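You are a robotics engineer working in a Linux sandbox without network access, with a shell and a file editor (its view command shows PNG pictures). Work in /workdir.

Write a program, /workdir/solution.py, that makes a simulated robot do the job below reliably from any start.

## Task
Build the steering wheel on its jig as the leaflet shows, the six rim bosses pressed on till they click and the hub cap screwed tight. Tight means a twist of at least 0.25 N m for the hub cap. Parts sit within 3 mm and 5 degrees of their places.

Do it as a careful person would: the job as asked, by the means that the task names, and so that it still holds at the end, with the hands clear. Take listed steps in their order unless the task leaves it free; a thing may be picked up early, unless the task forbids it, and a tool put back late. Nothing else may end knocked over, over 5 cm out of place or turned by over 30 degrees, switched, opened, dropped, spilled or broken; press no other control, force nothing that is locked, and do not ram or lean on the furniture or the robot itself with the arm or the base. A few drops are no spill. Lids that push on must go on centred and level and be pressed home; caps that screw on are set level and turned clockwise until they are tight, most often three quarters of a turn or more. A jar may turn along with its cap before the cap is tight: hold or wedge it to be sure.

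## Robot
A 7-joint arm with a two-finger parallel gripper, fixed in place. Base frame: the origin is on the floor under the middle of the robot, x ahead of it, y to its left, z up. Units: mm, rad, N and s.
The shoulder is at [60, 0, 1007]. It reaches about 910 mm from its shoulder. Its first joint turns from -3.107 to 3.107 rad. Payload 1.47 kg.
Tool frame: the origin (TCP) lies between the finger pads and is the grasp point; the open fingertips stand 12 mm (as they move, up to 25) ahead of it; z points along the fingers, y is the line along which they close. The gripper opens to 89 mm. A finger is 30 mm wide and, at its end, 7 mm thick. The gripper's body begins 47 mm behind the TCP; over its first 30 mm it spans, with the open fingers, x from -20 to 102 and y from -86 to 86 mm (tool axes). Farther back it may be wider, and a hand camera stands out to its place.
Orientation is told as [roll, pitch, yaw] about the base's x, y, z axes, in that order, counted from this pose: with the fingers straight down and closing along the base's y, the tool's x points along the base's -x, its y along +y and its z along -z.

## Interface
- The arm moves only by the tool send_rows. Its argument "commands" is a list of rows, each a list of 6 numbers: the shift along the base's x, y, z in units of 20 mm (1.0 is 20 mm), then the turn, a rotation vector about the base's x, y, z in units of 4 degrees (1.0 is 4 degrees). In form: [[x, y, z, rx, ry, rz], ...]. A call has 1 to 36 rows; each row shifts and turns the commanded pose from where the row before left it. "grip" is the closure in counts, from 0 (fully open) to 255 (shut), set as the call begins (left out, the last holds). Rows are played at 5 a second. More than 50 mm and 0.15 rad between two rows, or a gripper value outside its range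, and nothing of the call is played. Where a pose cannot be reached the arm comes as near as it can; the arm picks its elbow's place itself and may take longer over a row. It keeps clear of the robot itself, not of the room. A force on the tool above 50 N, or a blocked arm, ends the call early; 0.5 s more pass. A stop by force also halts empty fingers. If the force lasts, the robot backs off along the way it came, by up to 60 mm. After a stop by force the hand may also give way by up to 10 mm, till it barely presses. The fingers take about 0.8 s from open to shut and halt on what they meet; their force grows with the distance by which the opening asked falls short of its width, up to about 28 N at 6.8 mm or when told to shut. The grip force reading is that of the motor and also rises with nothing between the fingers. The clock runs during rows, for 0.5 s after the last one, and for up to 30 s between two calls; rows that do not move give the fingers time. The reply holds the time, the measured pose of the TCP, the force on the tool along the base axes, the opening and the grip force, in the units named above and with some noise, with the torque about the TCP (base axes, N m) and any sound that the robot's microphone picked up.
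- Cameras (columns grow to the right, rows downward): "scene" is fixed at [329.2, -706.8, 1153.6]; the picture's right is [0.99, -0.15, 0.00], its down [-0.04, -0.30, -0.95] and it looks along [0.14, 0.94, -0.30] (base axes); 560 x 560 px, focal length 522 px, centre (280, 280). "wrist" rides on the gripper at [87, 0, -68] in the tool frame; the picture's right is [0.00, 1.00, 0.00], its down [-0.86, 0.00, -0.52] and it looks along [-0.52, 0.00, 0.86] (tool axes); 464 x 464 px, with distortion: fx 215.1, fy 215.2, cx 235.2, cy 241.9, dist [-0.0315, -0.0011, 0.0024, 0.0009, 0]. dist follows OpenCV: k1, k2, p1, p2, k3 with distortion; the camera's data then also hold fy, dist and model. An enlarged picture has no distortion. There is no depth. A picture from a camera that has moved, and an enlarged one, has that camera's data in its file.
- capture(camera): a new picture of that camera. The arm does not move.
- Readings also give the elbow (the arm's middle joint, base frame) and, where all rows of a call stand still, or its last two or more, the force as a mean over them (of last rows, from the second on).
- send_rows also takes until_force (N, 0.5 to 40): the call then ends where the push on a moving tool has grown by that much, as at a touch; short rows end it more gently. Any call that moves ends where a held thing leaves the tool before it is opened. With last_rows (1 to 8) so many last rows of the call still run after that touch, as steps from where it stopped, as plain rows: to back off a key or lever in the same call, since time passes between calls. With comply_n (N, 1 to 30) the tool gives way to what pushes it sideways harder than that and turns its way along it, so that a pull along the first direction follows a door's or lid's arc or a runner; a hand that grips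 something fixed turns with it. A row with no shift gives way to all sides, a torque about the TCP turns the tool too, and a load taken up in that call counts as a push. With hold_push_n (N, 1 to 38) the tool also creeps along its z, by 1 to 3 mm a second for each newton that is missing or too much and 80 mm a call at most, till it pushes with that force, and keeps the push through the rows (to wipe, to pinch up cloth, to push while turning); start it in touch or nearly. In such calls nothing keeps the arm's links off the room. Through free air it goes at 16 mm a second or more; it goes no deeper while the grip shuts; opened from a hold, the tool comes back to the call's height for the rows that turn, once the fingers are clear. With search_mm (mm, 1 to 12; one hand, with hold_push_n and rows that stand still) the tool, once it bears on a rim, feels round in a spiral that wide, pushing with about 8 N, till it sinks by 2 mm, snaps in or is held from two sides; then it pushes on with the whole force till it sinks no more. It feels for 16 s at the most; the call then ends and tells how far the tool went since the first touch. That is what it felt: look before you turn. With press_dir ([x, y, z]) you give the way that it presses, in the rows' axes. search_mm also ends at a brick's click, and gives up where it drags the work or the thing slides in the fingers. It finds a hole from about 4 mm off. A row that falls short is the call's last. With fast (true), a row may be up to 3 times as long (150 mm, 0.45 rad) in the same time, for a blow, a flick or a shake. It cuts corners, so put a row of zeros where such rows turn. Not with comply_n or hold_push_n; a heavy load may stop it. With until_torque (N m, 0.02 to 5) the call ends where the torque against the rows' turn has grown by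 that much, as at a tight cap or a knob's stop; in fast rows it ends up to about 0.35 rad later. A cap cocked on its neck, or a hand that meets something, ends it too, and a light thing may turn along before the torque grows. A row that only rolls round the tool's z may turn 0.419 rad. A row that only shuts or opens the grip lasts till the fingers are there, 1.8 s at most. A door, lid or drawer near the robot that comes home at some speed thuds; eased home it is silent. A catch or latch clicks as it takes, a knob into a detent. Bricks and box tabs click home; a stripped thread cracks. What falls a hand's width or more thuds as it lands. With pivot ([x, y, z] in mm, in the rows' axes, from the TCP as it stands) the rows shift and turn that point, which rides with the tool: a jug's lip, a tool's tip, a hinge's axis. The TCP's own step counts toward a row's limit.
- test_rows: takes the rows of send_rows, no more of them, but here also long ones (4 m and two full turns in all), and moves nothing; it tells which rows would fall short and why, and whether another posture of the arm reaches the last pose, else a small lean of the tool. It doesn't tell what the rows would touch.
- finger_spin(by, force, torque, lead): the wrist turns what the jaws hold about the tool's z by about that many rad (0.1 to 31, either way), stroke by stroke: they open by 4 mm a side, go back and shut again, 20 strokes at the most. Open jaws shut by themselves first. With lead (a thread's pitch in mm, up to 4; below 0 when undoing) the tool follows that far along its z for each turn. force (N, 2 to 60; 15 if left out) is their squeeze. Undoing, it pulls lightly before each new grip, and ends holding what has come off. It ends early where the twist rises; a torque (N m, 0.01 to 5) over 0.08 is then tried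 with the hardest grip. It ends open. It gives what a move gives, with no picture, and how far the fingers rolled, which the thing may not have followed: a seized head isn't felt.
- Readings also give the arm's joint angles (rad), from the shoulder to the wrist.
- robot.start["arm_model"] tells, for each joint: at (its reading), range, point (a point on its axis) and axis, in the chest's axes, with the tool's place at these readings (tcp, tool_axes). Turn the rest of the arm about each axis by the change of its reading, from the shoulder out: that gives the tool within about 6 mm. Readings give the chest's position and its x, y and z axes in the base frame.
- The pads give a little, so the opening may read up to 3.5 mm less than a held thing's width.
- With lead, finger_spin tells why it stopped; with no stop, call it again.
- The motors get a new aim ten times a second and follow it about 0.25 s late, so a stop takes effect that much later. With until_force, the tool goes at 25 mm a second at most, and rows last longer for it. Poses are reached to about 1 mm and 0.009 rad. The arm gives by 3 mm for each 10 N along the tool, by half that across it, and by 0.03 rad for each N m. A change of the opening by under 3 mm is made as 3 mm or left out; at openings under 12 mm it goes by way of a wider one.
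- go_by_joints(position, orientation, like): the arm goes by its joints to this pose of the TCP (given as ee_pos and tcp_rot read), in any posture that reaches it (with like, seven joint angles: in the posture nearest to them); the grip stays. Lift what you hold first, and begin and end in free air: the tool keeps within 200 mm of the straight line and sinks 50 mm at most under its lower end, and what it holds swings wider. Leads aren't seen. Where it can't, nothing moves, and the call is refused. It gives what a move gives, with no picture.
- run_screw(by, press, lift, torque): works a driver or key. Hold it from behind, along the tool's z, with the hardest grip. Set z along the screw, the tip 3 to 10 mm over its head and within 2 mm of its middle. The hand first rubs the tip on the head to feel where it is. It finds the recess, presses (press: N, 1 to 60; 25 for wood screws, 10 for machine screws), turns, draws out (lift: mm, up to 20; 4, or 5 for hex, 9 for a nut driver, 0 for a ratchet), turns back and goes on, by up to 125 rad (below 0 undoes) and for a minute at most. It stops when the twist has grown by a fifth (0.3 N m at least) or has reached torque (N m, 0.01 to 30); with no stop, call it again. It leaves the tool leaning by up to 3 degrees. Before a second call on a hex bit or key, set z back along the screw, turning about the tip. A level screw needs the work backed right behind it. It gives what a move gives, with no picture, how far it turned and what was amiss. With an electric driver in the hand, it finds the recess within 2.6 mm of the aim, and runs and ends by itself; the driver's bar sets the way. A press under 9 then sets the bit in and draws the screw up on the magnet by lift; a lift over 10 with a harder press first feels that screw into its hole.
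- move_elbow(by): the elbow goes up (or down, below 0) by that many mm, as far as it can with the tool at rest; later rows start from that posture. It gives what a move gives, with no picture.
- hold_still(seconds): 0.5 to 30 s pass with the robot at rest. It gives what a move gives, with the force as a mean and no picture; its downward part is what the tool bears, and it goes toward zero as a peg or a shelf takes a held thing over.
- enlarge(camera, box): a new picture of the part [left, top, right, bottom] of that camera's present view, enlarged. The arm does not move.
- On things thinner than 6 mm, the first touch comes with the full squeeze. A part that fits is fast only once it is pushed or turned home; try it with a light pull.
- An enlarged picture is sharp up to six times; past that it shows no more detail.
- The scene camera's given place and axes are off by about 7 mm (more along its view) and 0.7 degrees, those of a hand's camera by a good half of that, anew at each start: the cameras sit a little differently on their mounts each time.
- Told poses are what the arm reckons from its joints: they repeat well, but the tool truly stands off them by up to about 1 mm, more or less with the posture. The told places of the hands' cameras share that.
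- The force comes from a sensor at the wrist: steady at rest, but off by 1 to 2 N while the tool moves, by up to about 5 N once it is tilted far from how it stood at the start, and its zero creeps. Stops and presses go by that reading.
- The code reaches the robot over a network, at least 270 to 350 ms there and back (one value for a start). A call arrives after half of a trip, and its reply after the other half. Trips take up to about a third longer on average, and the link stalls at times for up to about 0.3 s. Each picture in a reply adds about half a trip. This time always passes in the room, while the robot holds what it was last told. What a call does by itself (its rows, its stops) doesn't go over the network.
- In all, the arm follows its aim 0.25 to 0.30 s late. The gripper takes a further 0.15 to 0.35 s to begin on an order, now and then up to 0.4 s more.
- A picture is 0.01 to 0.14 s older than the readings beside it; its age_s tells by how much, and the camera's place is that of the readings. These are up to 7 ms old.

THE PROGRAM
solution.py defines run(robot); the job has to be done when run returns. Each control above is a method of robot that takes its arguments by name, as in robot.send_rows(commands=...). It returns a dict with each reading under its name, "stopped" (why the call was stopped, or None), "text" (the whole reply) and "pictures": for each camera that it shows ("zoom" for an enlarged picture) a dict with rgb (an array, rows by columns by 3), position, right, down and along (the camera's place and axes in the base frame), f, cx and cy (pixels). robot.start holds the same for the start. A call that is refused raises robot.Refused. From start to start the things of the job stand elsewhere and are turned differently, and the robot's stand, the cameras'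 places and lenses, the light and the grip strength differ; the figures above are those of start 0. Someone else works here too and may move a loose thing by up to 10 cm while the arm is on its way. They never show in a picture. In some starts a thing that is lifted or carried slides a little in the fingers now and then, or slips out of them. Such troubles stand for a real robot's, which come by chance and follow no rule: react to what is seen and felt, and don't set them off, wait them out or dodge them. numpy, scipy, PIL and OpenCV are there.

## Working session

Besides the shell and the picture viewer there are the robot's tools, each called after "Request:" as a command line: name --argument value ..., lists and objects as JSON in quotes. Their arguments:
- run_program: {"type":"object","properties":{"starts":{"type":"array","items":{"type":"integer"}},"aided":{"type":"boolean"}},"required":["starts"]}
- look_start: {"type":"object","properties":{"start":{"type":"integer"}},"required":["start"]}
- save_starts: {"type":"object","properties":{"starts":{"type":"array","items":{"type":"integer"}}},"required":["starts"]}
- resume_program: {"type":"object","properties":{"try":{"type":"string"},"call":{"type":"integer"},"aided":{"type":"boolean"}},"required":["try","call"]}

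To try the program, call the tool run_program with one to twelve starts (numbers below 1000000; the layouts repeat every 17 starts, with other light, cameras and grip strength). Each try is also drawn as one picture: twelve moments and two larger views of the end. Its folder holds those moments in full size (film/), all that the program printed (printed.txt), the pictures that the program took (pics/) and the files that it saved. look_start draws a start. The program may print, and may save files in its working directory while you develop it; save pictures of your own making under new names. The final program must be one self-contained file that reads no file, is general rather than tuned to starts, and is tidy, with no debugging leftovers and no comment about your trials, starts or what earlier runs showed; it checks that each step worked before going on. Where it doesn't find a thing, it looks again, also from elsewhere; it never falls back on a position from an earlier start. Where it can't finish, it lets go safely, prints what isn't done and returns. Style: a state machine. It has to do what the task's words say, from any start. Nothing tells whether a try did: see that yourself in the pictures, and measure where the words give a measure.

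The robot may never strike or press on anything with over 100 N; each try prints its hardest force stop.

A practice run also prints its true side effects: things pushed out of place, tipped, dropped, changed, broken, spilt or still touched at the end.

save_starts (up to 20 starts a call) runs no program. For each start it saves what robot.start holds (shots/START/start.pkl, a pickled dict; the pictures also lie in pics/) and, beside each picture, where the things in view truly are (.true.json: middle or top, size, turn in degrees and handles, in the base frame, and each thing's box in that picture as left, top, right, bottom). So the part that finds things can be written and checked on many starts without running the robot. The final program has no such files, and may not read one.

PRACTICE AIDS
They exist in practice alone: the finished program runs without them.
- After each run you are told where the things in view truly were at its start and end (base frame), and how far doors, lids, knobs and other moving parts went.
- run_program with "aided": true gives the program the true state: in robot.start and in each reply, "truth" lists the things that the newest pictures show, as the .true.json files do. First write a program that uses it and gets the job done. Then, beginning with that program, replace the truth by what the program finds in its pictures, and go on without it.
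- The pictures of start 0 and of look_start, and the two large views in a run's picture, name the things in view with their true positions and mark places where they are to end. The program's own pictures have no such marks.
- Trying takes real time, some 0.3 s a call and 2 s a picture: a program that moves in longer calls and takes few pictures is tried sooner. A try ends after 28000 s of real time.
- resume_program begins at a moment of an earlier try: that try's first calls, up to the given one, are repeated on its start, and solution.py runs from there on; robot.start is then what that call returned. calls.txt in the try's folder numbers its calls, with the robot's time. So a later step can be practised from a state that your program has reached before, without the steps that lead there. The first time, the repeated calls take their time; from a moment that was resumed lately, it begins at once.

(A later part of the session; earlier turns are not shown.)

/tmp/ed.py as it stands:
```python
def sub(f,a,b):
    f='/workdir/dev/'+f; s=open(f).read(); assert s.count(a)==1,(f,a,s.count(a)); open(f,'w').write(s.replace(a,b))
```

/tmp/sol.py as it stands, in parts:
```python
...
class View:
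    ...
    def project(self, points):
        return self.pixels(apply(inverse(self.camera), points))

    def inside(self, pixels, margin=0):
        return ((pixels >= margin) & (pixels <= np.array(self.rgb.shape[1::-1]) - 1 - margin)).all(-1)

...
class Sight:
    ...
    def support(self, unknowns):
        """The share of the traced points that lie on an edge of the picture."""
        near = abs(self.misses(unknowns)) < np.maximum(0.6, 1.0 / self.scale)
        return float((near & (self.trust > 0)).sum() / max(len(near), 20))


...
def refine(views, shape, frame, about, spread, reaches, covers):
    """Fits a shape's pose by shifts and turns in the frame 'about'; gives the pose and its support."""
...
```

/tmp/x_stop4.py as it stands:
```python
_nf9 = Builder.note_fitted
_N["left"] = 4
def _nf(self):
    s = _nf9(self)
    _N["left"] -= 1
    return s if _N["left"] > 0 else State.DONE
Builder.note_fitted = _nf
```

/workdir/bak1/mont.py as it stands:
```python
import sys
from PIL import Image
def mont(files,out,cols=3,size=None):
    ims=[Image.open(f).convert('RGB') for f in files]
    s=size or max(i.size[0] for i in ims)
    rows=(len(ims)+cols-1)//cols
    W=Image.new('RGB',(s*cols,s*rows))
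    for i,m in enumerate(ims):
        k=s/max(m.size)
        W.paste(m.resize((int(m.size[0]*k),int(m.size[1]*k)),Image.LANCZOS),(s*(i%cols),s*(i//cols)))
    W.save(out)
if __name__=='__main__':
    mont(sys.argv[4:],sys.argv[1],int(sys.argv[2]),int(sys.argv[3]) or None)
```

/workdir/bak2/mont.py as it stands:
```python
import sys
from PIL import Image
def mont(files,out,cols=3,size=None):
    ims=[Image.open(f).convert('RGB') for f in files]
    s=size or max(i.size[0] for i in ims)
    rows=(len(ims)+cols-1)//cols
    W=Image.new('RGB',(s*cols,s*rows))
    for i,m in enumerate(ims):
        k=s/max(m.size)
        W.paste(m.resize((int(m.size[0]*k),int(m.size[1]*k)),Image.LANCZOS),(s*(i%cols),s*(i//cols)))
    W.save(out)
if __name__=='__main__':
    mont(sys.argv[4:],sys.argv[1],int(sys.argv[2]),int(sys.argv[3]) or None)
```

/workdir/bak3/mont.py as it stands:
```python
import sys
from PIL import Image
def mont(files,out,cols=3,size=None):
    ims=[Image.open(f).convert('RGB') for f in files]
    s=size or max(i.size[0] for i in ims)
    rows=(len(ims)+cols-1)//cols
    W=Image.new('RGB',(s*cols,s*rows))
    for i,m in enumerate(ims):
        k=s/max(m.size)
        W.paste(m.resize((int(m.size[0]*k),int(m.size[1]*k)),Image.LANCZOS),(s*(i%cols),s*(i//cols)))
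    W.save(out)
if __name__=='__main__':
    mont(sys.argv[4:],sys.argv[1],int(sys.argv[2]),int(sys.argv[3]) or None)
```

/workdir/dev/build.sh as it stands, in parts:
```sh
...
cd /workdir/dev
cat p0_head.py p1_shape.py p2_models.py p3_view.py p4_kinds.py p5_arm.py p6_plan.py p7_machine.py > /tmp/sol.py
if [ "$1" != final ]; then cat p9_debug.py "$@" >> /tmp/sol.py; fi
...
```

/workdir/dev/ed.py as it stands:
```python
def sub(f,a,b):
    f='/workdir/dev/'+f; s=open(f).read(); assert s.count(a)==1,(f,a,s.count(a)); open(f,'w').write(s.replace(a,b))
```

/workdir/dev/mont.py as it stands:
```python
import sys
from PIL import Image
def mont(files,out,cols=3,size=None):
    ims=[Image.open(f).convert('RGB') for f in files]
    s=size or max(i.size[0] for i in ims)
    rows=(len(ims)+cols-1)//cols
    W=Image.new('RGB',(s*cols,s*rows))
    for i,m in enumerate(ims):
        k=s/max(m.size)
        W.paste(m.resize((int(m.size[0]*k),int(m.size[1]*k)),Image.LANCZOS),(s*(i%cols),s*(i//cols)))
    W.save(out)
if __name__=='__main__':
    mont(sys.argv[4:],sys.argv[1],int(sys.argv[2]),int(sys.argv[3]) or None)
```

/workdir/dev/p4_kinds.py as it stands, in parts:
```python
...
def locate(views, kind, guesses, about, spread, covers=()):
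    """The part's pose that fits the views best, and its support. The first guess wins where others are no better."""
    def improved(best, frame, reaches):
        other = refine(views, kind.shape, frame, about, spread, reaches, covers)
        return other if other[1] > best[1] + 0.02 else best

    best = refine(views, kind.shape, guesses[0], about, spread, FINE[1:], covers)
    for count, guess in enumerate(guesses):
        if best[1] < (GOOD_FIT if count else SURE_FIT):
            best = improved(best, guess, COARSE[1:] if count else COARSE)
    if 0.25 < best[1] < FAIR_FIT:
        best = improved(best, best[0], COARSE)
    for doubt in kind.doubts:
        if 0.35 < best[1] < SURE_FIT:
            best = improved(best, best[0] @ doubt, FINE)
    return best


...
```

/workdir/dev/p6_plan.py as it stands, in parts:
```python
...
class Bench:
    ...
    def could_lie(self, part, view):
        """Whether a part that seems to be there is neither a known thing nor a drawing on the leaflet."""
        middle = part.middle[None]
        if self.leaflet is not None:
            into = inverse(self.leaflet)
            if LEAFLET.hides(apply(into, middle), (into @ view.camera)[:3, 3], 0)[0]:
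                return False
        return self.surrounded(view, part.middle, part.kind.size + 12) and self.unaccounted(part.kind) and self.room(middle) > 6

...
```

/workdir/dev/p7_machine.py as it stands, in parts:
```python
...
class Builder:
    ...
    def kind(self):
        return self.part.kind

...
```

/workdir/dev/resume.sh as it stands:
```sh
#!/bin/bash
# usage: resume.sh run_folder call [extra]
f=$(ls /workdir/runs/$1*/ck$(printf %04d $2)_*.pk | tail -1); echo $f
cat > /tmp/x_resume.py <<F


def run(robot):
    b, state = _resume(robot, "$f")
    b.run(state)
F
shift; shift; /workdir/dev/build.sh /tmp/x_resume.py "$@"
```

```bash
cd /workdir; sed -n 1,60p runs/024_start5/log.txt | cut -c1-170
```

```text
== find_jig real 0 
   #2 t4 go_by 0 {} p[ 352.5  272.8 1040.1] F[-0.7 -0.7 -0.1] Mz-0.01 op88.8 q7 -0.005 
== calibrate real 4 
   #4 t9 send_ 20 {'grip': 1} p[372.1 308.1 879.4] F[0.1 0.  0. ] Mz-0.01 op88.8 q7 -2.379 
   #6 t13 send_ 11 {'grip': 1} p[381.4 321.3 880. ] F[0.  0.2 0. ] Mz0.0 op88.8 q7 -1.189 
   #8 t16 send_ 11 {'grip': 1} p[398.  317.9 879.7] F[0.2 0.2 0. ] Mz-0.01 op88.8 q7 -0.028 
   #10 t20 send_ 11 {'grip': 1} p[400.4 301.1 879.4] F[0.1 0.  0.1] Mz0.0 op88.8 q7 1.148 
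   #12 t23 send_ 11 {'grip': 1} p[386.1 292.8 880.2] F[ 0.   0.  -0.1] Mz-0.01 op88.8 q7 2.374 
   calib [4.5734, -4.1136, 3.1302, -0.0074, -2.5241, 2.1471, -4.3254, -0.004, -0.0083, 0.0021] [0.82, 0.85, 0.82, 0.81, 0.79]
   calib [-0.0193, -0.058, 1.5757, -0.0022, 0.1399, 0.9004, -1.4353, 0.0004, -0.0009, 0.0018] [0.85, 0.88, 0.84, 0.85, 0.83]
   #14 t31 send_ 20 {'grip': 254} p[310.6 240.8 840.3] F[-0.1  0.1  0.1] Mz-0.01 op0.0 q7 0.093 
   #15 t32 send_ 1 {} p[310.1 241.  805.1] F[ 0.  -0.2 -0.1] Mz0.0 op0.0 q7 0.052 
   #16 t35 send_ 20 {'until_force': 5} p[310.6 241.4 776.2] F[0.  0.2 0.2] Mz0.0 op0.0 q7 -0.009 stopped in row 14: TOUCH
   calib [-0.0164, -0.0042, 0.0, -0.002, 0.2573, -2.4652, 4.0349, 0.0, -0.0011, 0.0017] [0.85, 0.89, 0.84, 0.85, 0.83]
   calib [-0.0101, -0.0081, 0.0, -0.002, 0.2093, -0.0064, -0.0022, 0.0, -0.0011, 0.0017] [0.85, 0.89, 0.84, 0.85, 0.84]
   #17 t39 send_ 9 {'grip': 1} p[ 361.9  292.8 1040.5] F[-2.5 -1.   0.7] Mz-0.13 op88.0 q7 0.274 
== survey real 32 
   #19 t42 send_ 6 {'grip': 1} p[ 383.5  312.8 1049.7] F[-0.9 -0.5  0.1] Mz-0.04 op88.0 q7 0.141 
   fit1 cap sup 0.76 n460 try2/5 d[-1.5   3.43 -0.  ] r[-0.   -0.   20.83] at[394.83 544.68 739.97] h21 up1.000
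   fit2 segment sup 0.92 n372 try1/2 d[-2.38 -1.15 -0.  ] r[ 0.   0.  -0.4] at[529.48 296.78 739.97] h33 up1.000
   fit3 segment sup 0.26 n365 try1/3 d[-2.4  -1.85 -0.  ] r[0.   0.   0.82] at[442.13  52.65 739.97] h68 up1.000
   fit4 segment sup 0.81 n367 try0/6 d[-0.36  2.28 -0.  ] r[-0.    0.    0.24] at[521.83 248.01 739.97] h-112 up1.000
   fit5 segment sup 0.83 n352 try0/6 d[-2.26  1.59 -0.  ] r[0.  0.  1.1] at[508.79 -93.64 739.97] h83 up1.000
   fit6 segment sup 0.23 n392 try1/2 d[ 1.55  2.73 -0.  ] r[-0.   -0.    1.16] at[361.13 509.31 739.97] h125 up1.000
   fit7 segment sup 0.27 n361 try0/3 d[ 0.09  0.13 -0.  ] r[-0.   -0.    0.05] at[224.2  672.56 739.97] h-46 up1.000
   fit8 spoke sup 0.83 n449 try1/4 d[0.7  0.53 0.  ] r[0.   0.   0.81] at[237.33 546.6  739.97] h39 up1.000
   fit9 segment sup 0.22 n397 try0/2 d[ 0.09 -0.2  -0.  ] r[0.   0.   0.32] at[321.01 571.11 739.97] h138 up1.000
   fit10 segment sup 0.25 n348 try1/3 d[ 2.1   1.08 -0.  ] r[-0.    0.    1.65] at[173.64 726.83 739.97] h-49 up1.000
   fit11 spoke sup 0.79 n459 try0/4 d[-1.07 -0.56  0.  ] r[ 0.    0.   -0.74] at[297.11 698.3  739.97] h-137 up1.000
   fit12 segment sup 0.26 n395 try1/3 d[ 1.83  0.05 -0.  ] r[-0.   -0.   -0.65] at[141.87 465.75 739.97] h141 up1.000
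   fit13 segment sup 0.24 n349 try1/2 d[-0.84 -0.82  0.  ] r[0.   0.   1.41] at[-21.83 605.95 739.97] h-44 up1.000
   fit14 spoke sup 0.81 n437 try1/4 d[-2.06 -3.24  0.  ] r[ 0.    0.   -0.55] at[107.54 591.84 739.97] h-132 up1.000
   fit15 segment sup 0.23 n353 try0/2 d[-0.86 -0.84 -0.  ] r[-0.    0.    0.31] at[867.86 202.19 739.97] h142 up1.000
   fit16 segment sup 0.89 n382 try1/6 d[-2.2   1.79 -0.  ] r[-0.    0.    1.53] at[700.78 331.87 739.97] h-38 up1.000
   fit17 boss sup 0.97 n146 try0/1 d[ 0.42  1.32 -0.  ] r[0. 0. 0.] at[526.83 208.17 739.97] h0 up1.000
   fit18 boss sup 0.92 n146 try0/1 d[ 1.97 -0.49 -0.  ] r[0.   0.   0.01] at[629.26  76.64 739.97] h0 up1.000
   fit19 boss sup 0.94 n148 try0/1 d[ 1.35  0.48 -0.  ] r[0.   0.   0.01] at[652.66 141.41 739.97] h0 up1.000
   fit20 boss sup 0.90 n135 try0/3 d[ 1.46 -0.   -0.  ] r[0.   0.   0.01] at[658.42 -11.52 739.97] h0 up1.000
   fit21 boss sup 0.86 n36 try3/4 d[2.68 0.12 0.  ] r[180.    -0.19   0.  ] at[822.02 141.95 751.97] h-0 up-1.000
   fit22 spoke sup 0.82 n406 try0/4 d[ 1.71 -0.8   0.  ] r[0.   0.   0.74] at[ 93.07 437.65 739.97] h-13 up1.000
   fit23 segment sup 0.27 n215 try1/3 d[-0.76 -2.05 -0.  ] r[ 0.  -0.  -0.6] at[244.8  702.08 739.97] h180 up1.000
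   fit24 segment sup 0.30 n227 try1/3 d[-3.88 -2.07  0.  ] r[-0.    0.    9.01] at[ 35.71 663.97 739.97] h18 up1.000
   fit25 spoke sup 0.87 n142 try3/5 d[-4.18  8.33  0.  ] r[0.   0.   0.56] at[154.66 637.54 739.97] h104 up1.000
   fit26 segment sup 0.35 n15 try1/3 d[-1.87 -2.51  0.  ] r[-0.  -0.   0.3] at[-138.1   679.96  739.97] h-40 up1.000
   fit27 segment sup 0.35 n20 try2/3 d[-1.52  6.72  0.  ] r[-0.    0.   -2.48] at[ 13.66 535.46 739.97] h140 up1.000
== survey real 49 
   #37 t55 send_ 7 {'grip': 1} p[ 215.1  422.3 1050. ] F[-0.8 -0.4  0.3] Mz-0.04 op88.0 q7 0.059 
   fit28 spoke sup 0.82 n452 try0/4 d[-0.48 -0.94  0.  ] r[ 0.    0.   -0.95] at[-46.98 738.35 739.97] h-101 up1.000
   fit29 segment sup 0.09 n219 try1/2 d[ 2.06 -4.52 -0.  ] r[ 0.   -0.    8.49] at[-88.53 629.71 739.97] h133 up1.000
   fit30 segment sup 0.09 n123 try0/2 d[ 0.51 -0.12 -0.  ] r[-0.    0.   -2.99] at[-256.91  766.99  739.97] h-32 up1.000
   fit31 segment sup 0.05 n334 try0/2 d[-1.28 -0.47  0.  ] r[ 0.   -0.    1.44] at[124.6  836.45 739.97] h142 up1.000
   fit32 segment sup 0.08 n370 try0/2 d[-0.79 -0.48 -0.  ] r[-0.   -0.   -0.24] at[-36.85 603.82 739.97] h-136 up1.000
   fit33 segment sup 0.11 n370 try1/2 d[ 3.11 -0.77 -0.  ] r[ 0.  -0.   0.6] at[-36.5  404.   739.97] h135 up1.000
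== survey real 60 
   #44 t63 send_ 7 {'grip': 1} p[  16.3  447.9 1049.5] F[-0.1 -0.5  0.2] Mz-0.02 op88.0 q7 -0.021 
   fit34 segment sup 0.09 n191 try0/2 d[ 0.71 -2.76 -0.  ] r[ 0.   -0.    5.58] at[ 63.55 773.89 739.97] h134 up1.000
   fit35 segment sup 0.02 n88 try0/2 d[0.3  0.35 0.  ] r[ 0.    0.   -0.78] at[-25.3  964.38 739.97] h-85 up1.000
   fit36 segment sup 0.07 n248 try1/2 d[ 2.12 -2.52 -0.  ] r[-0.    0.   -5.42] at[ 52.67 763.08 739.97] h139 up1.000
   fit37 segment sup 0.17 n126 try1/2 d[ 0.35 -3.95  0.  ] r[-0.   -0.   -3.68] at[-397.65  223.85  739.97] h137 up1.000
   fit38 segment sup 0.12 n194 try0/2 d[ 0.94 -1.15 -0.  ] r[-0.    0.    1.37] at[-390.91  231.53  739.97] h129 up1.000
```

View /workdir/runs/024_start5/fit0021.jpg

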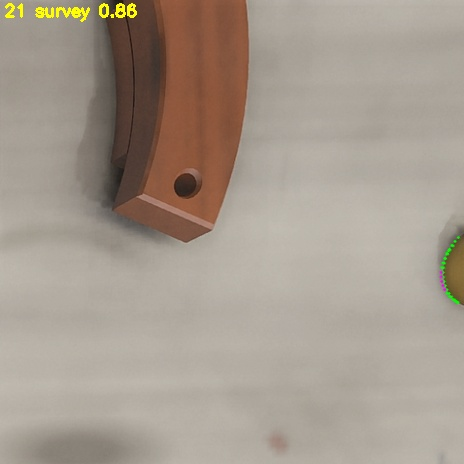

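```bash
cd /workdir/dev; python - <<'E'
from ed import sub
sub('p4_kinds.py', '''    """The part's pose that fits the views best, and its support. The first guess wins where others are no better."""
    def improved(best, frame, reaches):
        other = refine(views, kind.shape, frame, about, spread, reaches, covers)
        return other if other[1] > best[1] + 0.02 else best
''', '''    """The part's pose that fits the views best, and its support. In doubt, the first guess and the right way up win."""
    def improved(best, frame, reaches):
        other = refine(views, kind.shape, frame, about, spread, reaches, covers)
        return other if other[1] + 0.08 * (other[0] - best[0])[2, 2] > best[1] + 0.02 else best
''')
sub('p6_plan.py', '''        """Whether a part that seems to be there is neither a known thing nor a drawing on the leaflet."""
        middle = part.middle[None]
''', '''        """Whether a part that seems to be there is in full view, and neither a known thing nor a drawing on the leaflet."""
        middle = part.middle[None]
        if view.inside(view.project(part.hull)).mean() < 0.8:
            return False
''')
E
grep -n "DROP\|== recover\|SEEK" ../runs/024_start4/log.txt | head -30 | cut -c1-150; ls ../runs/024_start4/*.pk | sed -n 20,60p | xargs -n1 basename | tr '\n' ' '; ./resume.sh 024_start4 182 /tmp/x_stop4.py
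```

```text
89:== recover real 83 
140:DROP spoke rjig 112
143:== recover real 140 
166:SEEK spoke at [530.71 276.16 760.67] call 111 support 0.58 middle [530.85 279.03 755.47] up -0.99 low 0.3 rjig 156
195:SEEK: a move fell short: None
196:== recover real 200 
204:SEEK spoke at [518.96 265.63 760.67] call 136 support 0.80 middle [531.34 280.05 761.59] up 0.99 low 1.8 rjig 157
249:DROP spoke rjig 88
252:== recover real 271 
279:SEEK spoke at [519.32 351.28 760.67] call 182 support 0.81 middle [516.39 352.11 752.85] up -1.00 low -0.4 rjig 214
286:== recover real 309 
309:SEEK spoke at [531.43 350.75 760.67] call 198 support 0.76 middle [516.4  351.84 752.64] up -1.00 low -0.6 rjig 214
316:== recover real 345 
340:SEEK spoke at [532.73 350.5  760.67] call 214 support 0.77 middle [516.31 351.67 752.93] up -0.99 low -0.3 rjig 214
347:== recover real 381 
371:SEEK spoke at [533.11 350.62 760.67] call 230 support 0.76 middle [515.89 351.41 752.99] up -0.99 low -0.2 rjig 214
378:== recover real 415 
402:SEEK spoke at [532.42 350.93 760.67] call 246 support 0.77 middle [515.95 351.59 752.75] up -0.99 low -0.5 rjig 214
409:== recover real 447 
432:SEEK spoke at [532.4  350.49 760.67] call 262 support 0.76 middle [515.82 351.58 752.37] up -1.00 low -0.8 rjig 214
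439:== recover real 480 
462:SEEK spoke at [530.8  351.15 760.67] call 278 support 0.76 middle [515.75 351.69 752.18] up -0.99 low -1.1 rjig 214
469:== recover real 511 
492:SEEK spoke at [531.71 350.59 760.67] call 294 support 0.80 middle [516.2  351.63 752.64] up -0.99 low -0.6 rjig 214
499:== recover real 542 
522:SEEK spoke at [532.96 350.53 760.67] call 310 support 0.76 middle [516.27 351.91 752.63] up -1.00 low -0.6 rjig 214
529:== recover real 590 
552:SEEK spoke at [532.32 350.4  760.67] call 326 support 0.72 middle [515.75 351.69 752.65] up -0.99 low -0.6 rjig 214
559:== recover real 623 
582:SEEK spoke at [531.48 350.78 760.67] call 342 support 0.79 middle [516.11 351.77 752.81] up -0.99 low -0.4 rjig 214
ck0161_carry.pk ck0165_recover.pk ck0182_choose.pk ck0183_recover.pk ck0198_choose.pk ck0199_recover.pk ck0214_choose.pk ck0215_recover.pk ck0230_choose.pk ck0231_recover.pk ck0246_choose.pk ck0247_recover.pk ck0262_choose.pk ck0263_recover.pk ck0278_choose.pk ck0279_recover.pk ck0294_choose.pk ck0295_recover.pk ck0310_choose.pk ck0311_recover.pk ck0326_choose.pk ck0327_recover.pk ck0342_choose.pk ck0343_recover.pk ck0358_choose.pk ck0359_recover.pk ck0374_choose.pk ck0375_recover.pk ck0390_choose.pk ck0391_recover.pk ck0406_choose.pk ck0407_recover.pk ck0422_choose.pk ck0423_recover.pk ck0438_choose.pk ck0439_recover.pk ck0454_choose.pk ck0455_recover.pk ck0470_choose.pk ck0471_recover.pk ck0486_choose.pk /workdir/runs/024_start4/ck0182_choose.pk
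2003 /workdir/solution.py
```

Request:
resume_program --try "024_start4" --call 182

```text
start 4: the program ran to its end; ended at 665 s after 186 calls; force stops 0; side effects: none; picture: runs/026_start4/film.png
truly, at the start (base frame, mm): wheel spoke middle [356.0, 347.0, 753.0], turned -156.0 degrees; wheel spoke middle [373.0, 498.0, 753.0], turned 172.0 degrees; wheel spoke middle [370.0, 624.0, 753.0], turned 162.0 degrees; wheel spoke middle [573.0, 407.0, 753.0], turned -173.0 degrees; wheel spoke middle [612.0, 492.0, 753.0], turned 180.0 degrees; wheel spoke middle [537.0, 636.0, 753.0], turned 49.0 degrees; rim segment middle [331.0, -396.0, 750.0], turned -16.0 degrees; rim segment middle [479.0, -193.0, 750.0], turned -71.0 degrees; rim segment middle [616.0, -150.0, 750.0], turned 131.0 degrees; rim segment middle [465.0, -56.0, 750.0], turned -55.0 degrees; rim segment middle [632.0, 50.0, 750.0], turned -159.0 degrees; rim segment middle [565.0, -300.0, 750.0], turned 83.0 degrees; rim boss middle [418.0, -300.0, 746.0], turned 7.0 degrees; rim boss middle [324.0, -270.0, 746.0], turned -5.0 degrees; rim boss middle [319.0, 12.0, 746.0], turned 103.0 degrees; rim boss middle [364.0, -45.0, 746.0], turned 40.0 degrees
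truly, at the end (base frame, mm): wheel spoke middle [358.0, 102.0, 771.0], turned -150.0 degrees; wheel spoke middle [440.0, 246.0, 771.0], turned 90.0 degrees; wheel spoke middle [523.0, 198.0, 771.0], turned 30.0 degrees; wheel spoke middle [517.0, 358.0, 752.0], turned 165.0 degrees; wheel spoke middle [440.0, 54.0, 771.0], turned -90.0 degrees; wheel spoke middle [523.0, 103.0, 771.0], turned -30.0 degrees; rim segment middle [331.0, -396.0, 750.0], turned -16.0 degrees; rim segment middle [479.0, -193.0, 750.0], turned -71.0 degrees; rim segment middle [616.0, -150.0, 750.0], turned 131.0 degrees; rim segment middle [465.0, -56.0, 750.0], turned -55.0 degrees; rim segment middle [632.0, 50.0, 750.0], turned -159.0 degrees; rim segment middle [565.0, -300.0, 750.0], turned 83.0 degrees; rim boss middle [418.0, -300.0, 746.0], turned 7.0 degrees; rim boss middle [324.0, -270.0, 746.0], turned -5.0 degrees; rim boss middle [319.0, 12.0, 746.0], turned 103.0 degrees; rim boss middle [364.0, -45.0, 746.0], turned 40.0 degrees
272 LOOK: the spoke isn't where it was
281 SEEK: None
284 SURVEY: None
291 SEEK: None
311 SEEK: None
314 SEEK: None
323 SEEK: None
327 SEEK: None
331 SEEK: None
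344 SEEK spoke 0.54 up -0.0 z 27 rjig 97
350 SEEK spoke 0.82 up 1.0 z 31 rjig 96
368 spoke: done
368 rim segment: NOT DONE, 6 of 6 not fitted
368 rim boss: NOT DONE, 6 of 6 not fitted
368 hub cap: NOT DONE, 1 of 1 not fitted
```

```bash
cd /workdir; grep -E "^==|^[A-Z]|SEEK|go_by" runs/026_start4/log.txt | cut -c1-160 | awk '!/== (carry|grip|insert|check)/' | head -90; grep -n -B3 -A3 "^SEEK: \|^SURVEY: " runs/026_start4/log.txt | cut -c1-220 | head -70
```

```text
== choose real 207 
== look real 207 spoke at [371.6  499.14 753.67] r588 fetch False lean 0 twist -1.10 open 32 site [68.5  0.   3. ]
   #184 t307 go_by 0 {} p[418.7 288.3 969.8] F[ 0.   0.2 -0.2] Mz-0.01 op88.8 q[ 0.7 -0.  -0.   2.1  0.   1.1 -2. ] az0.7 
== choose real 242 
== look real 242 spoke at [532.22 634.62 753.67] r791 fetch True lean 5 twist -0.06 open 34 site [34.13 -0.    3.05]
== park real 255 
== choose real 275 
== look real 275 spoke at [427.9  512.57 753.67] r631 fetch False lean 0 twist -0.05 open 32 site [68.5  0.   3. ]
== choose real 304 
== look real 304 spoke at [608.07 492.27 753.67] r737 fetch True lean 0 twist -0.77 open 34 site [155.  -0.   3.]
== park real 316 
== choose real 330 
== look real 330 spoke at [517.26 433.82 753.67] r630 fetch False lean 0 twist -0.71 open 32 site [68.5 -0.   3. ]
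== choose real 355 
== look real 355 spoke at [516.39 352.11 752.85] r576 fetch True lean 52 twist -0.98 open 34 site [147.35   0.12  11.54]
LOOK: the spoke isn't where it was
== recover real 358 
== survey real 360 
== seek real 366 
SEEK: a move fell short: None
== recover real 368 
== seek real 370 
== survey real 370 
SURVEY: a move fell short: None
== recover real 372 
== survey real 373 
== seek real 378 
SEEK: a move fell short: None
== recover real 379 
== seek real 381 
== seek real 381 
== survey real 381 
== seek real 386 
== seek real 386 
== survey real 386 
== seek real 393 
== seek real 393 
== survey real 393 
== seek real 398 
== seek real 398 
== survey real 398 
== seek real 404 
SEEK: a move fell short: None
== recover real 411 
== seek real 412 
SEEK: a move fell short: None
== recover real 418 
== seek real 420 
== survey real 420 
== seek real 424 
SEEK: a move fell short: None
== recover real 433 
== seek real 435 
== seek real 435 
SEEK: a move fell short: None
== recover real 440 
== seek real 442 
SEEK: a move fell short: None
== recover real 447 
== seek real 450 
== survey real 450 
== seek real 459 
== seek real 459 
   #340 t596 go_by 0 {} p[409.4 299.9 971.3] F[-0.1  0.2 -0.4] Mz-0.01 op88.4 q[ 0.5 -0.   0.2  2.1  0.   1.1  1.9] az0.7 
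SEEK spoke 0.54 up -0.0 z 27 rjig 97
== seek real 484 
SEEK spoke 0.82 up 1.0 z 31 rjig 96
== seek real 504 
== survey real 504 
== choose real 504 
== look real 504 spoke at [358.55 198.89 771.55] r359 fetch False lean 0 twist 2.11 open 32 site [68.5   0.07  3.  ]
148-   fit168 spoke sup 0.15 n208 try1/2 d[-4.26 -2.54  0.  ] r[ 0.   -0.   -0.25] at[229.46   9.09 740.67] h33 up1.000
149-== seek real 366 
150-   #281 t469 send_ 17 {'grip': 1} p[525.6 353.6 930.5] F[ 0.5 -0.2  0.5] Mz-0.01 op88.4 q[ 0.6  1.2  1.   0.3  2.1 -1.6 -2.2] az0.7 out of reach, approached as far as the arm can: row 7 (row 7: joint 6 at its end (1 
151:SEEK: a move fell short: None
152-== recover real 368 
153-   #282 t470 send_ 1 {'grip': 0} p[525.6 353.7 930.4] F[0.1 0.  0.3] Mz-0.02 op88.4 q[ 0.6  1.2  1.   0.3  2.1 -1.6 -2.2] az0.7 
154-   #283 t472 send_ 5 {} p[518.9 352.7 960.6] F[ 0.6 -0.5  0. ] Mz-0.02 op88.4 q[ 0.5  1.1  1.1  0.5  2.  -1.6 -2.1] az0.7 out of reach, approached as far as the arm can: row 4 (row 4: joint 6 at its end (1 is at the 
155-== seek real 370 
156-== survey real 370 
157-   #284 t475 send_ 14 {'grip': 1} p[516.8 365.3 968.1] F[ 0.   0.  -0.5] Mz0.0 op88.4 q[ 0.2  1.3  1.8  0.9  1.6 -1.7 -3.1] az0.6 out of reach, approached as far as the arm can: row 11 (row 11: joint 6, 7 at its end 
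158:SURVEY: a move fell short: None
159-== recover real 372 
160-   #285 t476 send_ 1 {'grip': 0} p[517.1 364.9 968. ] F[ 0.1 -0.4 -0.6] Mz-0.01 op88.4 q[ 0.2  1.3  1.8  0.9  1.6 -1.7 -3.1] az0.6 
161-   #286 t478 send_ 5 {} p[511.4 356.5 995.9] F[ 0.1 -0.2 -0.7] Mz-0.02 op88.4 q[ 0.2  1.2  1.8  0.9  1.7 -1.7 -3.1] az0.6 out of reach, approached as far as the arm can: row 4 (row 4: joint 6, 7 at its end (1 is at t
--
166-   fit171 spoke sup 0.35 n81 try1/3 d[ 2.96 -2.92 -0.  ] r[-0.   -0.    3.05] at[243.65   9.44 740.67] h38 up1.000
167-== seek real 378 
168-   #291 t485 send_ 13 {'grip': 1} p[530.9 372.3 963. ] F[ 0.3 -0.5 -0.1] Mz0.0 op88.4 q[ 0.6  1.2  1.2  0.5  1.8 -1.6 -2.1] az0.8 out of reach, approached as far as the arm can: row 2 (row 2: joint 6 at its end (1 is
169:SEEK: a move fell short: None
170-== recover real 379 
171-   #292 t487 send_ 1 {'grip': 0} p[530.9 372.2 963. ] F[ 0.3 -0.5  0. ] Mz0.01 op88.4 q[ 0.6  1.2  1.2  0.5  1.8 -1.6 -2.1] az0.8 
172-   #293 t488 send_ 5 {} p[520.3 372.5 993.5] F[ 0.5 -0.7  0.3] Mz0.02 op88.4 q[ 0.6  1.1  1.3  0.5  1.8 -1.7 -2.1] az0.8 out of reach, approached as far as the arm can: row 4 (row 4: joint 6 at its end (1 is at the s
--
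203-== seek real 404 
204-   #309 t511 send_ 15 {'grip': 1} p[486.3 351.5 861. ] F[ 0.1  0.3 -0.2] Mz-0.02 op88.4 q[ 0.4  1.1  0.9  0.8  2.3 -1.4 -0.8] az0.7 
205-   #311 t516 send_ 17 {'grip': 1} p[492.3 371.  862.9] F[-0.1  0.1  0. ] Mz-0.01 op88.4 q[ 0.6  1.3  1.2  0.4  2.  -1.6 -2.6] az0.7 out of reach, approached as far as the arm can: row 15 (row 15: joint 6 at its end (
206:SEEK: a move fell short: None
207-== recover real 411 
208-   #312 t517 send_ 1 {'grip': 0} p[492.4 371.  862.8] F[-0.1  0.  -0.1] Mz-0.01 op88.4 q[ 0.6  1.3  1.2  0.4  2.  -1.6 -2.6] az0.7 
209-   #313 t518 send_ 5 {} p[490.7 369.8 872.5] F[0. 0. 0.] Mz-0.02 op88.4 q[ 0.5  1.3  1.3  0.6  1.9 -1.6 -2.6] az0.7 out of reach, approached as far as the arm can: row 2 (row 2: joint 6 at its end (1 is at the should
210-== seek real 412 
211-   #314 t524 send_ 36 {'grip': 1} p[-317.1  170.2  865.8] F[ 0.  -0.2  0.2] Mz-0.01 op88.4 q[ 1.8  0.9  1.4  1.9  2.1 -1.3 -0.7] az2.7 out of reach, approached as far as the arm can: row 27 (row 27: the arm would mee
212:SEEK: a move fell short: None
213-== recover real 418 
214-   #315 t526 send_ 1 {'grip': 0} p[-317.2  170.4  865.4] F[-0.1  0.2  0. ] Mz-0.01 op88.4 q[ 1.8  0.9  1.4  1.9  2.1 -1.3 -0.7] az2.7 
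215-   #316 t527 send_ 5 {} p[-317.8  170.5  905.4] F[-0.4  0.1 -0.2] Mz-0.02 op88.4 q[ 1.8  1.   1.5  1.8  2.1 -1.4 -0.7] az2.7 
--
220-   #319 t541 send_ 36 {'grip': 1} p[ 164.3 -478.   862. ] F[-0.3  0.5 -0.1] Mz-0.02 op88.4 q[-1.8  0.8  0.7  1.4  2.6 -1.1 -0.8] az-1.4 
221-   #321 t546 send_ 17 {'grip': 1} p[ 184.2 -496.2  862.1] F[-0.4  0.  -0.3] Mz-0.02 op88.4 q[-1.9  1.   1.1  1.3  2.2 -1.4 -2.6] az-1.3 
222-   #323 t548 send_ 17 {'grip': 1} p[ 187.6 -486.   861.8] F[ 0.1 -0.3 -0.1] Mz-0.02 op88.4 q[-2.   1.4  1.6  1.4  1.8 -1.7 -3.1] az-1.3 out of reach, approached as far as the arm can: row 7 (row 7: joint 6, 7 at its 
223:SEEK: a move fell short: None
224-== recover real 433 
225-   #324 t549 send_ 1 {'grip': 0} p[ 187.6 -486.   861.8] F[ 0.1 -0.2 -0.1] Mz-0.02 op88.4 q[-2.   1.4  1.6  1.4  1.8 -1.7 -3.1] az-1.3 
226-   #325 t551 send_ 5 {} p[ 188.  -484.5  880.8] F[-0.1  0.1 -0.3] Mz-0.02 op88.4 q[-2.   1.3  1.6  1.4  1.8 -1.7 -3.1] az-1.3 out of reach, approached as far as the arm can: row 3 (row 3: joint 6, 7 at its end (1 is 
--
228-== seek real 435 
229-   #326 t558 send_ 36 {'grip': 1} p[339.4 492.9 867.2] F[-0.2  0.2  0. ] Mz-0.02 op88.4 q[ 0.8  1.3  1.3  0.5  1.9 -1.6 -1.3] az1.1 out of reach, approached as far as the arm can: row 33 (row 33: joint 6 at its end (
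230-   #327 t560 send_ 4 {'grip': 1} p[210.2 514.5 865.3] F[-0.2  0.2 -0.1] Mz-0.02 op88.4 q[ 0.8  1.2  1.3  1.1  2.  -1.5 -0.9] az1.3 
231:SEEK: a move fell short: None
232-== recover real 440 
233-   #328 t561 send_ 1 {'grip': 0} p[210.1 514.5 865.4] F[-0.2  0.2 -0.1] Mz-0.02 op88.4 q[ 0.8  1.2  1.3  1.1  2.  -1.5 -0.9] az1.3 
234-   #329 t563 send_ 5 {} p[209.3 515.2 905.5] F[ 0.  -0.1 -0.1] Mz-0.02 op88.4 q[ 0.9  1.1  1.2  1.   2.1 -1.6 -0.9] az1.3 
235-== seek real 442 
236-   #330 t568 send_ 36 {'grip': 1} p[-332.8  149.2  883.2] F[ 0.   0.3 -0.2] Mz-0.02 op88.4 q[ 1.9  1.1  1.5  1.8  2.1 -1.4 -0.4] az2.8 out of reach, approached as far as the arm can: row 20 (row 20: the arm would mee
237-   #331 t570 send_ 3 {'grip': 1} p[-282.3  136.5  881. ] F[-0.3  0.1  0.1] Mz-0.02 op88.4 q[ 1.7  1.1  1.7  2.1  2.  -1.5 -0.4] az2.8 
238:SEEK: a move fell short: None
239-== recover real 447 
240-   #332 t571 send_ 1 {'grip': 0} p[-282.5  136.4  881. ] F[-0.2  0.1 -0.1] Mz-0.02 op88.4 q[ 1.7  1.1  1.7  2.1  2.  -1.5 -0.4] az2.8 
241-   #333 t573 send_ 5 {} p[-282.5  136.1  921.3] F[-0.1  0.  -0.1] Mz-0.02 op88.4 q[ 1.7  1.1  1.8  2.1  2.  -1.6 -0.4] az2.8 
```

```bash
cd /workdir; sed -n 128,148p runs/026_start4/log.txt | cut -c1-230; grep -n "^SEEK spoke" -B3 runs/026_start4/log.txt | cut -c1-200; tail -22 runs/026_start4/log.txt | cut -c1-200; python dev/mont.py /tmp/m.png 3 420 runs/026_start4/fit016[3-6].jpg runs/026_start4/film/*11*.png >/dev/null; ls runs/026_start4/film runs/026_start4/*.pk
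```

```text
   #269 t451 send_ 1 {'grip': 1} p[442.4  82.  856.2] F[-0.2  0.2 -0.2] Mz-0.02 op88.4 q[ 0.3 -0.1 -0.   2.5 -0.   0.8 -1.4] az0.2 
   fit158 wheel sup 0.93 n816 d[-1.34 -0.26 -0.  ] r[ 0.   -0.    0.16] at[440.05 150.79 740.67] h31 up1.000
   fit159 spoke sup 0.93 n402 try0/1 d[ 0.16 -0.44 -0.  ] r[ 0.   -0.   -0.16] at[440.48 150.35 758.67] h-89 up1.000
== choose real 355 
== look real 355 spoke at [516.39 352.11 752.85] r576 fetch True lean 52 twist -0.98 open 34 site [147.35   0.12  11.54]
   #271 t457 send_ 17 {'grip': 1} p[393.1 379.8 814.4] F[ 0.7 -1.6  0. ] Mz0.16 op88.4 q[ 1.6  0.8 -0.3  1.8  2.1 -0.9 -0.8] az1.2 
   fit160 spoke sup 0.19 n276 try1/2 d[ 1.07 -0.84  0.  ] r[ 0.   -0.    5.29] at[613.29 340.24 761.23] h173 up-0.995
LOOK: the spoke isn't where it was
== recover real 358 
   #273 t458 send_ 1 {'grip': 0} p[393.4 379.8 814.8] F[ 0.7 -1.7  0.1] Mz0.17 op88.4 q[ 1.6  0.8 -0.3  1.8  2.1 -0.9 -0.8] az1.2 
   #274 t460 send_ 5 {} p[362.  386.6 839.3] F[ 0.7 -1.6  0.2] Mz0.15 op88.4 q[ 1.6  0.8 -0.3  1.8  2.2 -0.9 -0.8] az1.3 
== survey real 360 
   #275 t463 send_ 10 {'grip': 1} p[529.8 362.5 970.8] F[ 0.5 -0.5 -0.4] Mz0.02 op88.4 q[ 0.4  0.8  0.7  0.9  2.6 -1.2 -2.9] az0.7 
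   fit161 cap sup 0.87 n449 try0/5 d[-1.21  1.83 -0.  ] r[0.   0.   0.52] at[598.86 289.23 740.67] h1 up1.000
   fit162 spoke sup 0.33 n375 try0/3 d[ 0.13 -0.7   0.  ] r[0.   0.   0.13] at[611.21 336.29 740.67] h167 up1.000
   fit163 spoke sup 0.21 n416 try1/2 d[-4.6   0.99  0.  ] r[-0.    0.    0.06] at[401.02 388.28 740.67] h-14 up1.000
   fit164 spoke sup 0.11 n100 try1/2 d[-0.82  3.38  0.  ] r[-0.    0.   -4.42] at[110.64 578.35 740.67] h16 up1.000
   fit165 spoke sup 0.16 n164 try1/2 d[-0.4   0.58  0.  ] r[-0.   -0.   -3.21] at[129.5  584.41 740.67] h14 up1.000
   fit166 spoke sup 0.07 n141 try0/2 d[-1.03 -0.76  0.  ] r[ 0.    0.   -0.45] at[312.19 648.29 740.67] h-157 up1.000
   fit167 spoke sup 0.07 n113 try0/2 d[ 1.19 -0.15 -0.  ] r[ 0.   -0.   -1.08] at[296.75 637.94 740.67] h-159 up1.000
   fit168 spoke sup 0.15 n208 try1/2 d[-4.26 -2.54  0.  ] r[ 0.   -0.   -0.25] at[229.46   9.09 740.67] h33 up1.000
266-   fit200 spoke sup 0.20 n200 try0/2 d[ 0.75 -0.49  0.57] r[-4.15  0.48  1.01] at[276.79 244.47 771.5 ] h-28 up-0.967
267-   fit201 spoke sup 0.17 n344 try1/2 d[ 1.62 -2.61  0.51] r[  0.88 -10.29  -3.72] at[216.02 290.   764.63] h-37 up0.487
268-   fit202 spoke sup 0.18 n343 try1/2 d[ 2.77 -0.97  6.27] r[ 7.52 -4.62 -0.32] at[222.16 287.64 762.91] h-31 up-0.472
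269:SEEK spoke 0.54 up -0.0 z 27 rjig 97
--
280-   fit209 spoke sup 0.25 n171 try1/3 d[ 1.19  0.91 -1.06] r[-3.88  6.11  2.59] at[286.65 244.81 776.84] h-27 up-0.562
281-   fit210 spoke sup 0.26 n302 try1/3 d[-2.08 -0.22 -4.56] r[-7.05  0.63 -2.56] at[275.41 245.41 746.89] h-29 up0.993
282-   fit211 spoke sup 0.24 n214 try1/2 d[ 1.11 -1.41 -0.59] r[-7.32  2.85 -0.56] at[281.83 244.5  770.42] h-28 up-0.872
283:SEEK spoke 0.82 up 1.0 z 31 rjig 96
== carry real 516 
   fit214 spoke sup 0.88 n354 try0/4 d[ 0.33  0.81 -0.26] r[ 0.33 -0.08 -0.08] at[443.01 152.59 790.88] h151 up1.000
   #359 t651 send_ 10 {} p[440.2 220.1 828.6] F[0.  0.1 0. ] Mz-0.02 op16.8 q[ 0.7  0.1 -0.2  2.3  0.   0.7 -1.1] az0.5 
== insert real 521 seat 1 twist 1.06
   fit215 spoke sup 0.93 n353 try0/1 d[ 0.13 -0.14 -0.51] r[-3.62 -1.4  -0.25] at[441.95 151.93 802.72] h91 up0.998
   fit216 wheel sup 0.68 n1121 d[ 0.94 -0.2  -0.  ] r[ 0.   -0.   -0.05] at[442.5  150.85 740.67] h31 up1.000
   #361 t654 send_ 6 {'until_force': 8} p[442.  217.9 803.3] F[-0.3  0.2 -0.2] Mz-0.03 op16.8 q[ 0.7  0.2 -0.2  2.3  0.2  0.7 -1.2] az0.5 
   fit217 spoke sup 0.94 n352 try0/1 d[0.05 0.03 0.04] r[-0.11 -0.02 -0.02] at[442.25 150.34 775.69] h91 up1.000
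   fit218 wheel sup 0.65 n1078 d[ 1.01 -0.36  0.  ] r[ 0.   -0.   -0.07] at[442.55 150.69 740.67] h31 up1.000
   #363 t655 send_ 1 {'until_force': 8} p[441.8 217.9 803.2] F[-0.1  0.1 -0.3] Mz-0.03 op16.8 q[ 0.7  0.2 -0.2  2.3  0.2  0.7 -1.2] az0.5 
   #364 t659 send_ 14 {'until_force': 10} p[442.1 219.1 786.1] F[-2.4 -1.4  7.2] Mz-0.04 op16.8 q[ 0.7  0.2 -0.2  2.3  0.2  0.6 -1.2] az0.5 
   gap 0.1
   #365 t661 send_ 1 {'grip': 168} p[441.9 219.  786. ] F[-0.2 -0.1 -0.1] Mz-0.01 op30.4 q[ 0.7  0.2 -0.2  2.3  0.2  0.6 -1.2] az0.5 
   #366 t662 send_ 3 {} p[446.8 216.2 853.1] F[ 0.   0.1 -0.3] Mz-0.02 op30.4 q[ 0.7  0.1 -0.2  2.3  0.1  0.8 -1.2] az0.5 
== check real 535 
   #367 t664 send_ 1 {'grip': 1} p[446.6 216.2 852.6] F[ 0.   0.3 -0.2] Mz-0.01 op88.4 q[ 0.7  0.1 -0.2  2.3  0.1  0.8 -1.2] az0.5 
   fit219 wheel sup 0.67 n1737 d[1.08 0.04 0.  ] r[ 0.  -0.  -0.1] at[442.56 151.08 740.67] h31 up1.000
   fit220 spoke sup 0.83 n406 try0/4 d[-0.45  0.34 -0.  ] r[ 0.    0.   -0.09] at[441.96 151.43 758.67] h91 up1.000
spoke: done
rim segment: NOT DONE, 6 of 6 not fitted
rim boss: NOT DONE, 6 of 6 not fitted
hub cap: NOT DONE, 1 of 1 not fitted
runs/026_start4/ck0182_choose.pk
runs/026_start4/ck0186_grip.pk
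runs/026_start4/ck0191_carry.pk
runs/026_start4/ck0193_insert.pk
runs/026_start4/ck0200_check.pk
runs/026_start4/ck0202_choose.pk
runs/026_start4/ck0204_grip.pk
runs/026_start4/ck0209_carry.pk
runs/026_start4/ck0210_park.pk
runs/026_start4/ck0218_choose.pk
runs/026_start4/ck0220_grip.pk
runs/026_start4/ck0225_carry.pk
runs/026_start4/ck0227_insert.pk
runs/026_start4/ck0234_check.pk
runs/026_start4/ck0236_choose.pk
runs/026_start4/ck0238_grip.pk
runs/026_start4/ck0243_carry.pk
runs/026_start4/ck0244_park.pk
runs/026_start4/ck0252_choose.pk
runs/026_start4/ck0254_grip.pk
runs/026_start4/ck0259_carry.pk
runs/026_start4/ck0261_insert.pk
runs/026_start4/ck0268_check.pk
runs/026_start4/ck0270_choose.pk
runs/026_start4/ck0272_recover.pk
runs/026_start4/ck0281_recover.pk
runs/026_start4/ck0284_recover.pk
runs/026_start4/ck0291_recover.pk
runs/026_start4/ck0311_recover.pk
runs/026_start4/ck0314_recover.pk
runs/026_start4/ck0323_recover.pk
runs/026_start4/ck0327_recover.pk
runs/026_start4/ck0331_recover.pk
runs/026_start4/ck0350_choose.pk
runs/026_start4/ck0352_grip.pk
runs/026_start4/ck0357_carry.pk
runs/026_start4/ck0359_insert.pk
runs/026_start4/ck0366_check.pk
runs/026_start4/seek0344.pk
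runs/026_start4/seek0350.pk

runs/026_start4/film:
00_0s.png
01_32s.png
02_67s.png
03_90s.png
04_116s.png
05_150s.png
06_212s.png
07_268s.png
08_335s.png
09_418s.png
10_579s.png
11_665s.png
```

```bash
cd /workdir; python dev/mont.py /tmp/m.png 3 464 runs/026_start4/fit016[0-2].jpg runs/026_start4/film/09*.png runs/026_start4/film/1[01]*.png
```

```text
(no output)
```

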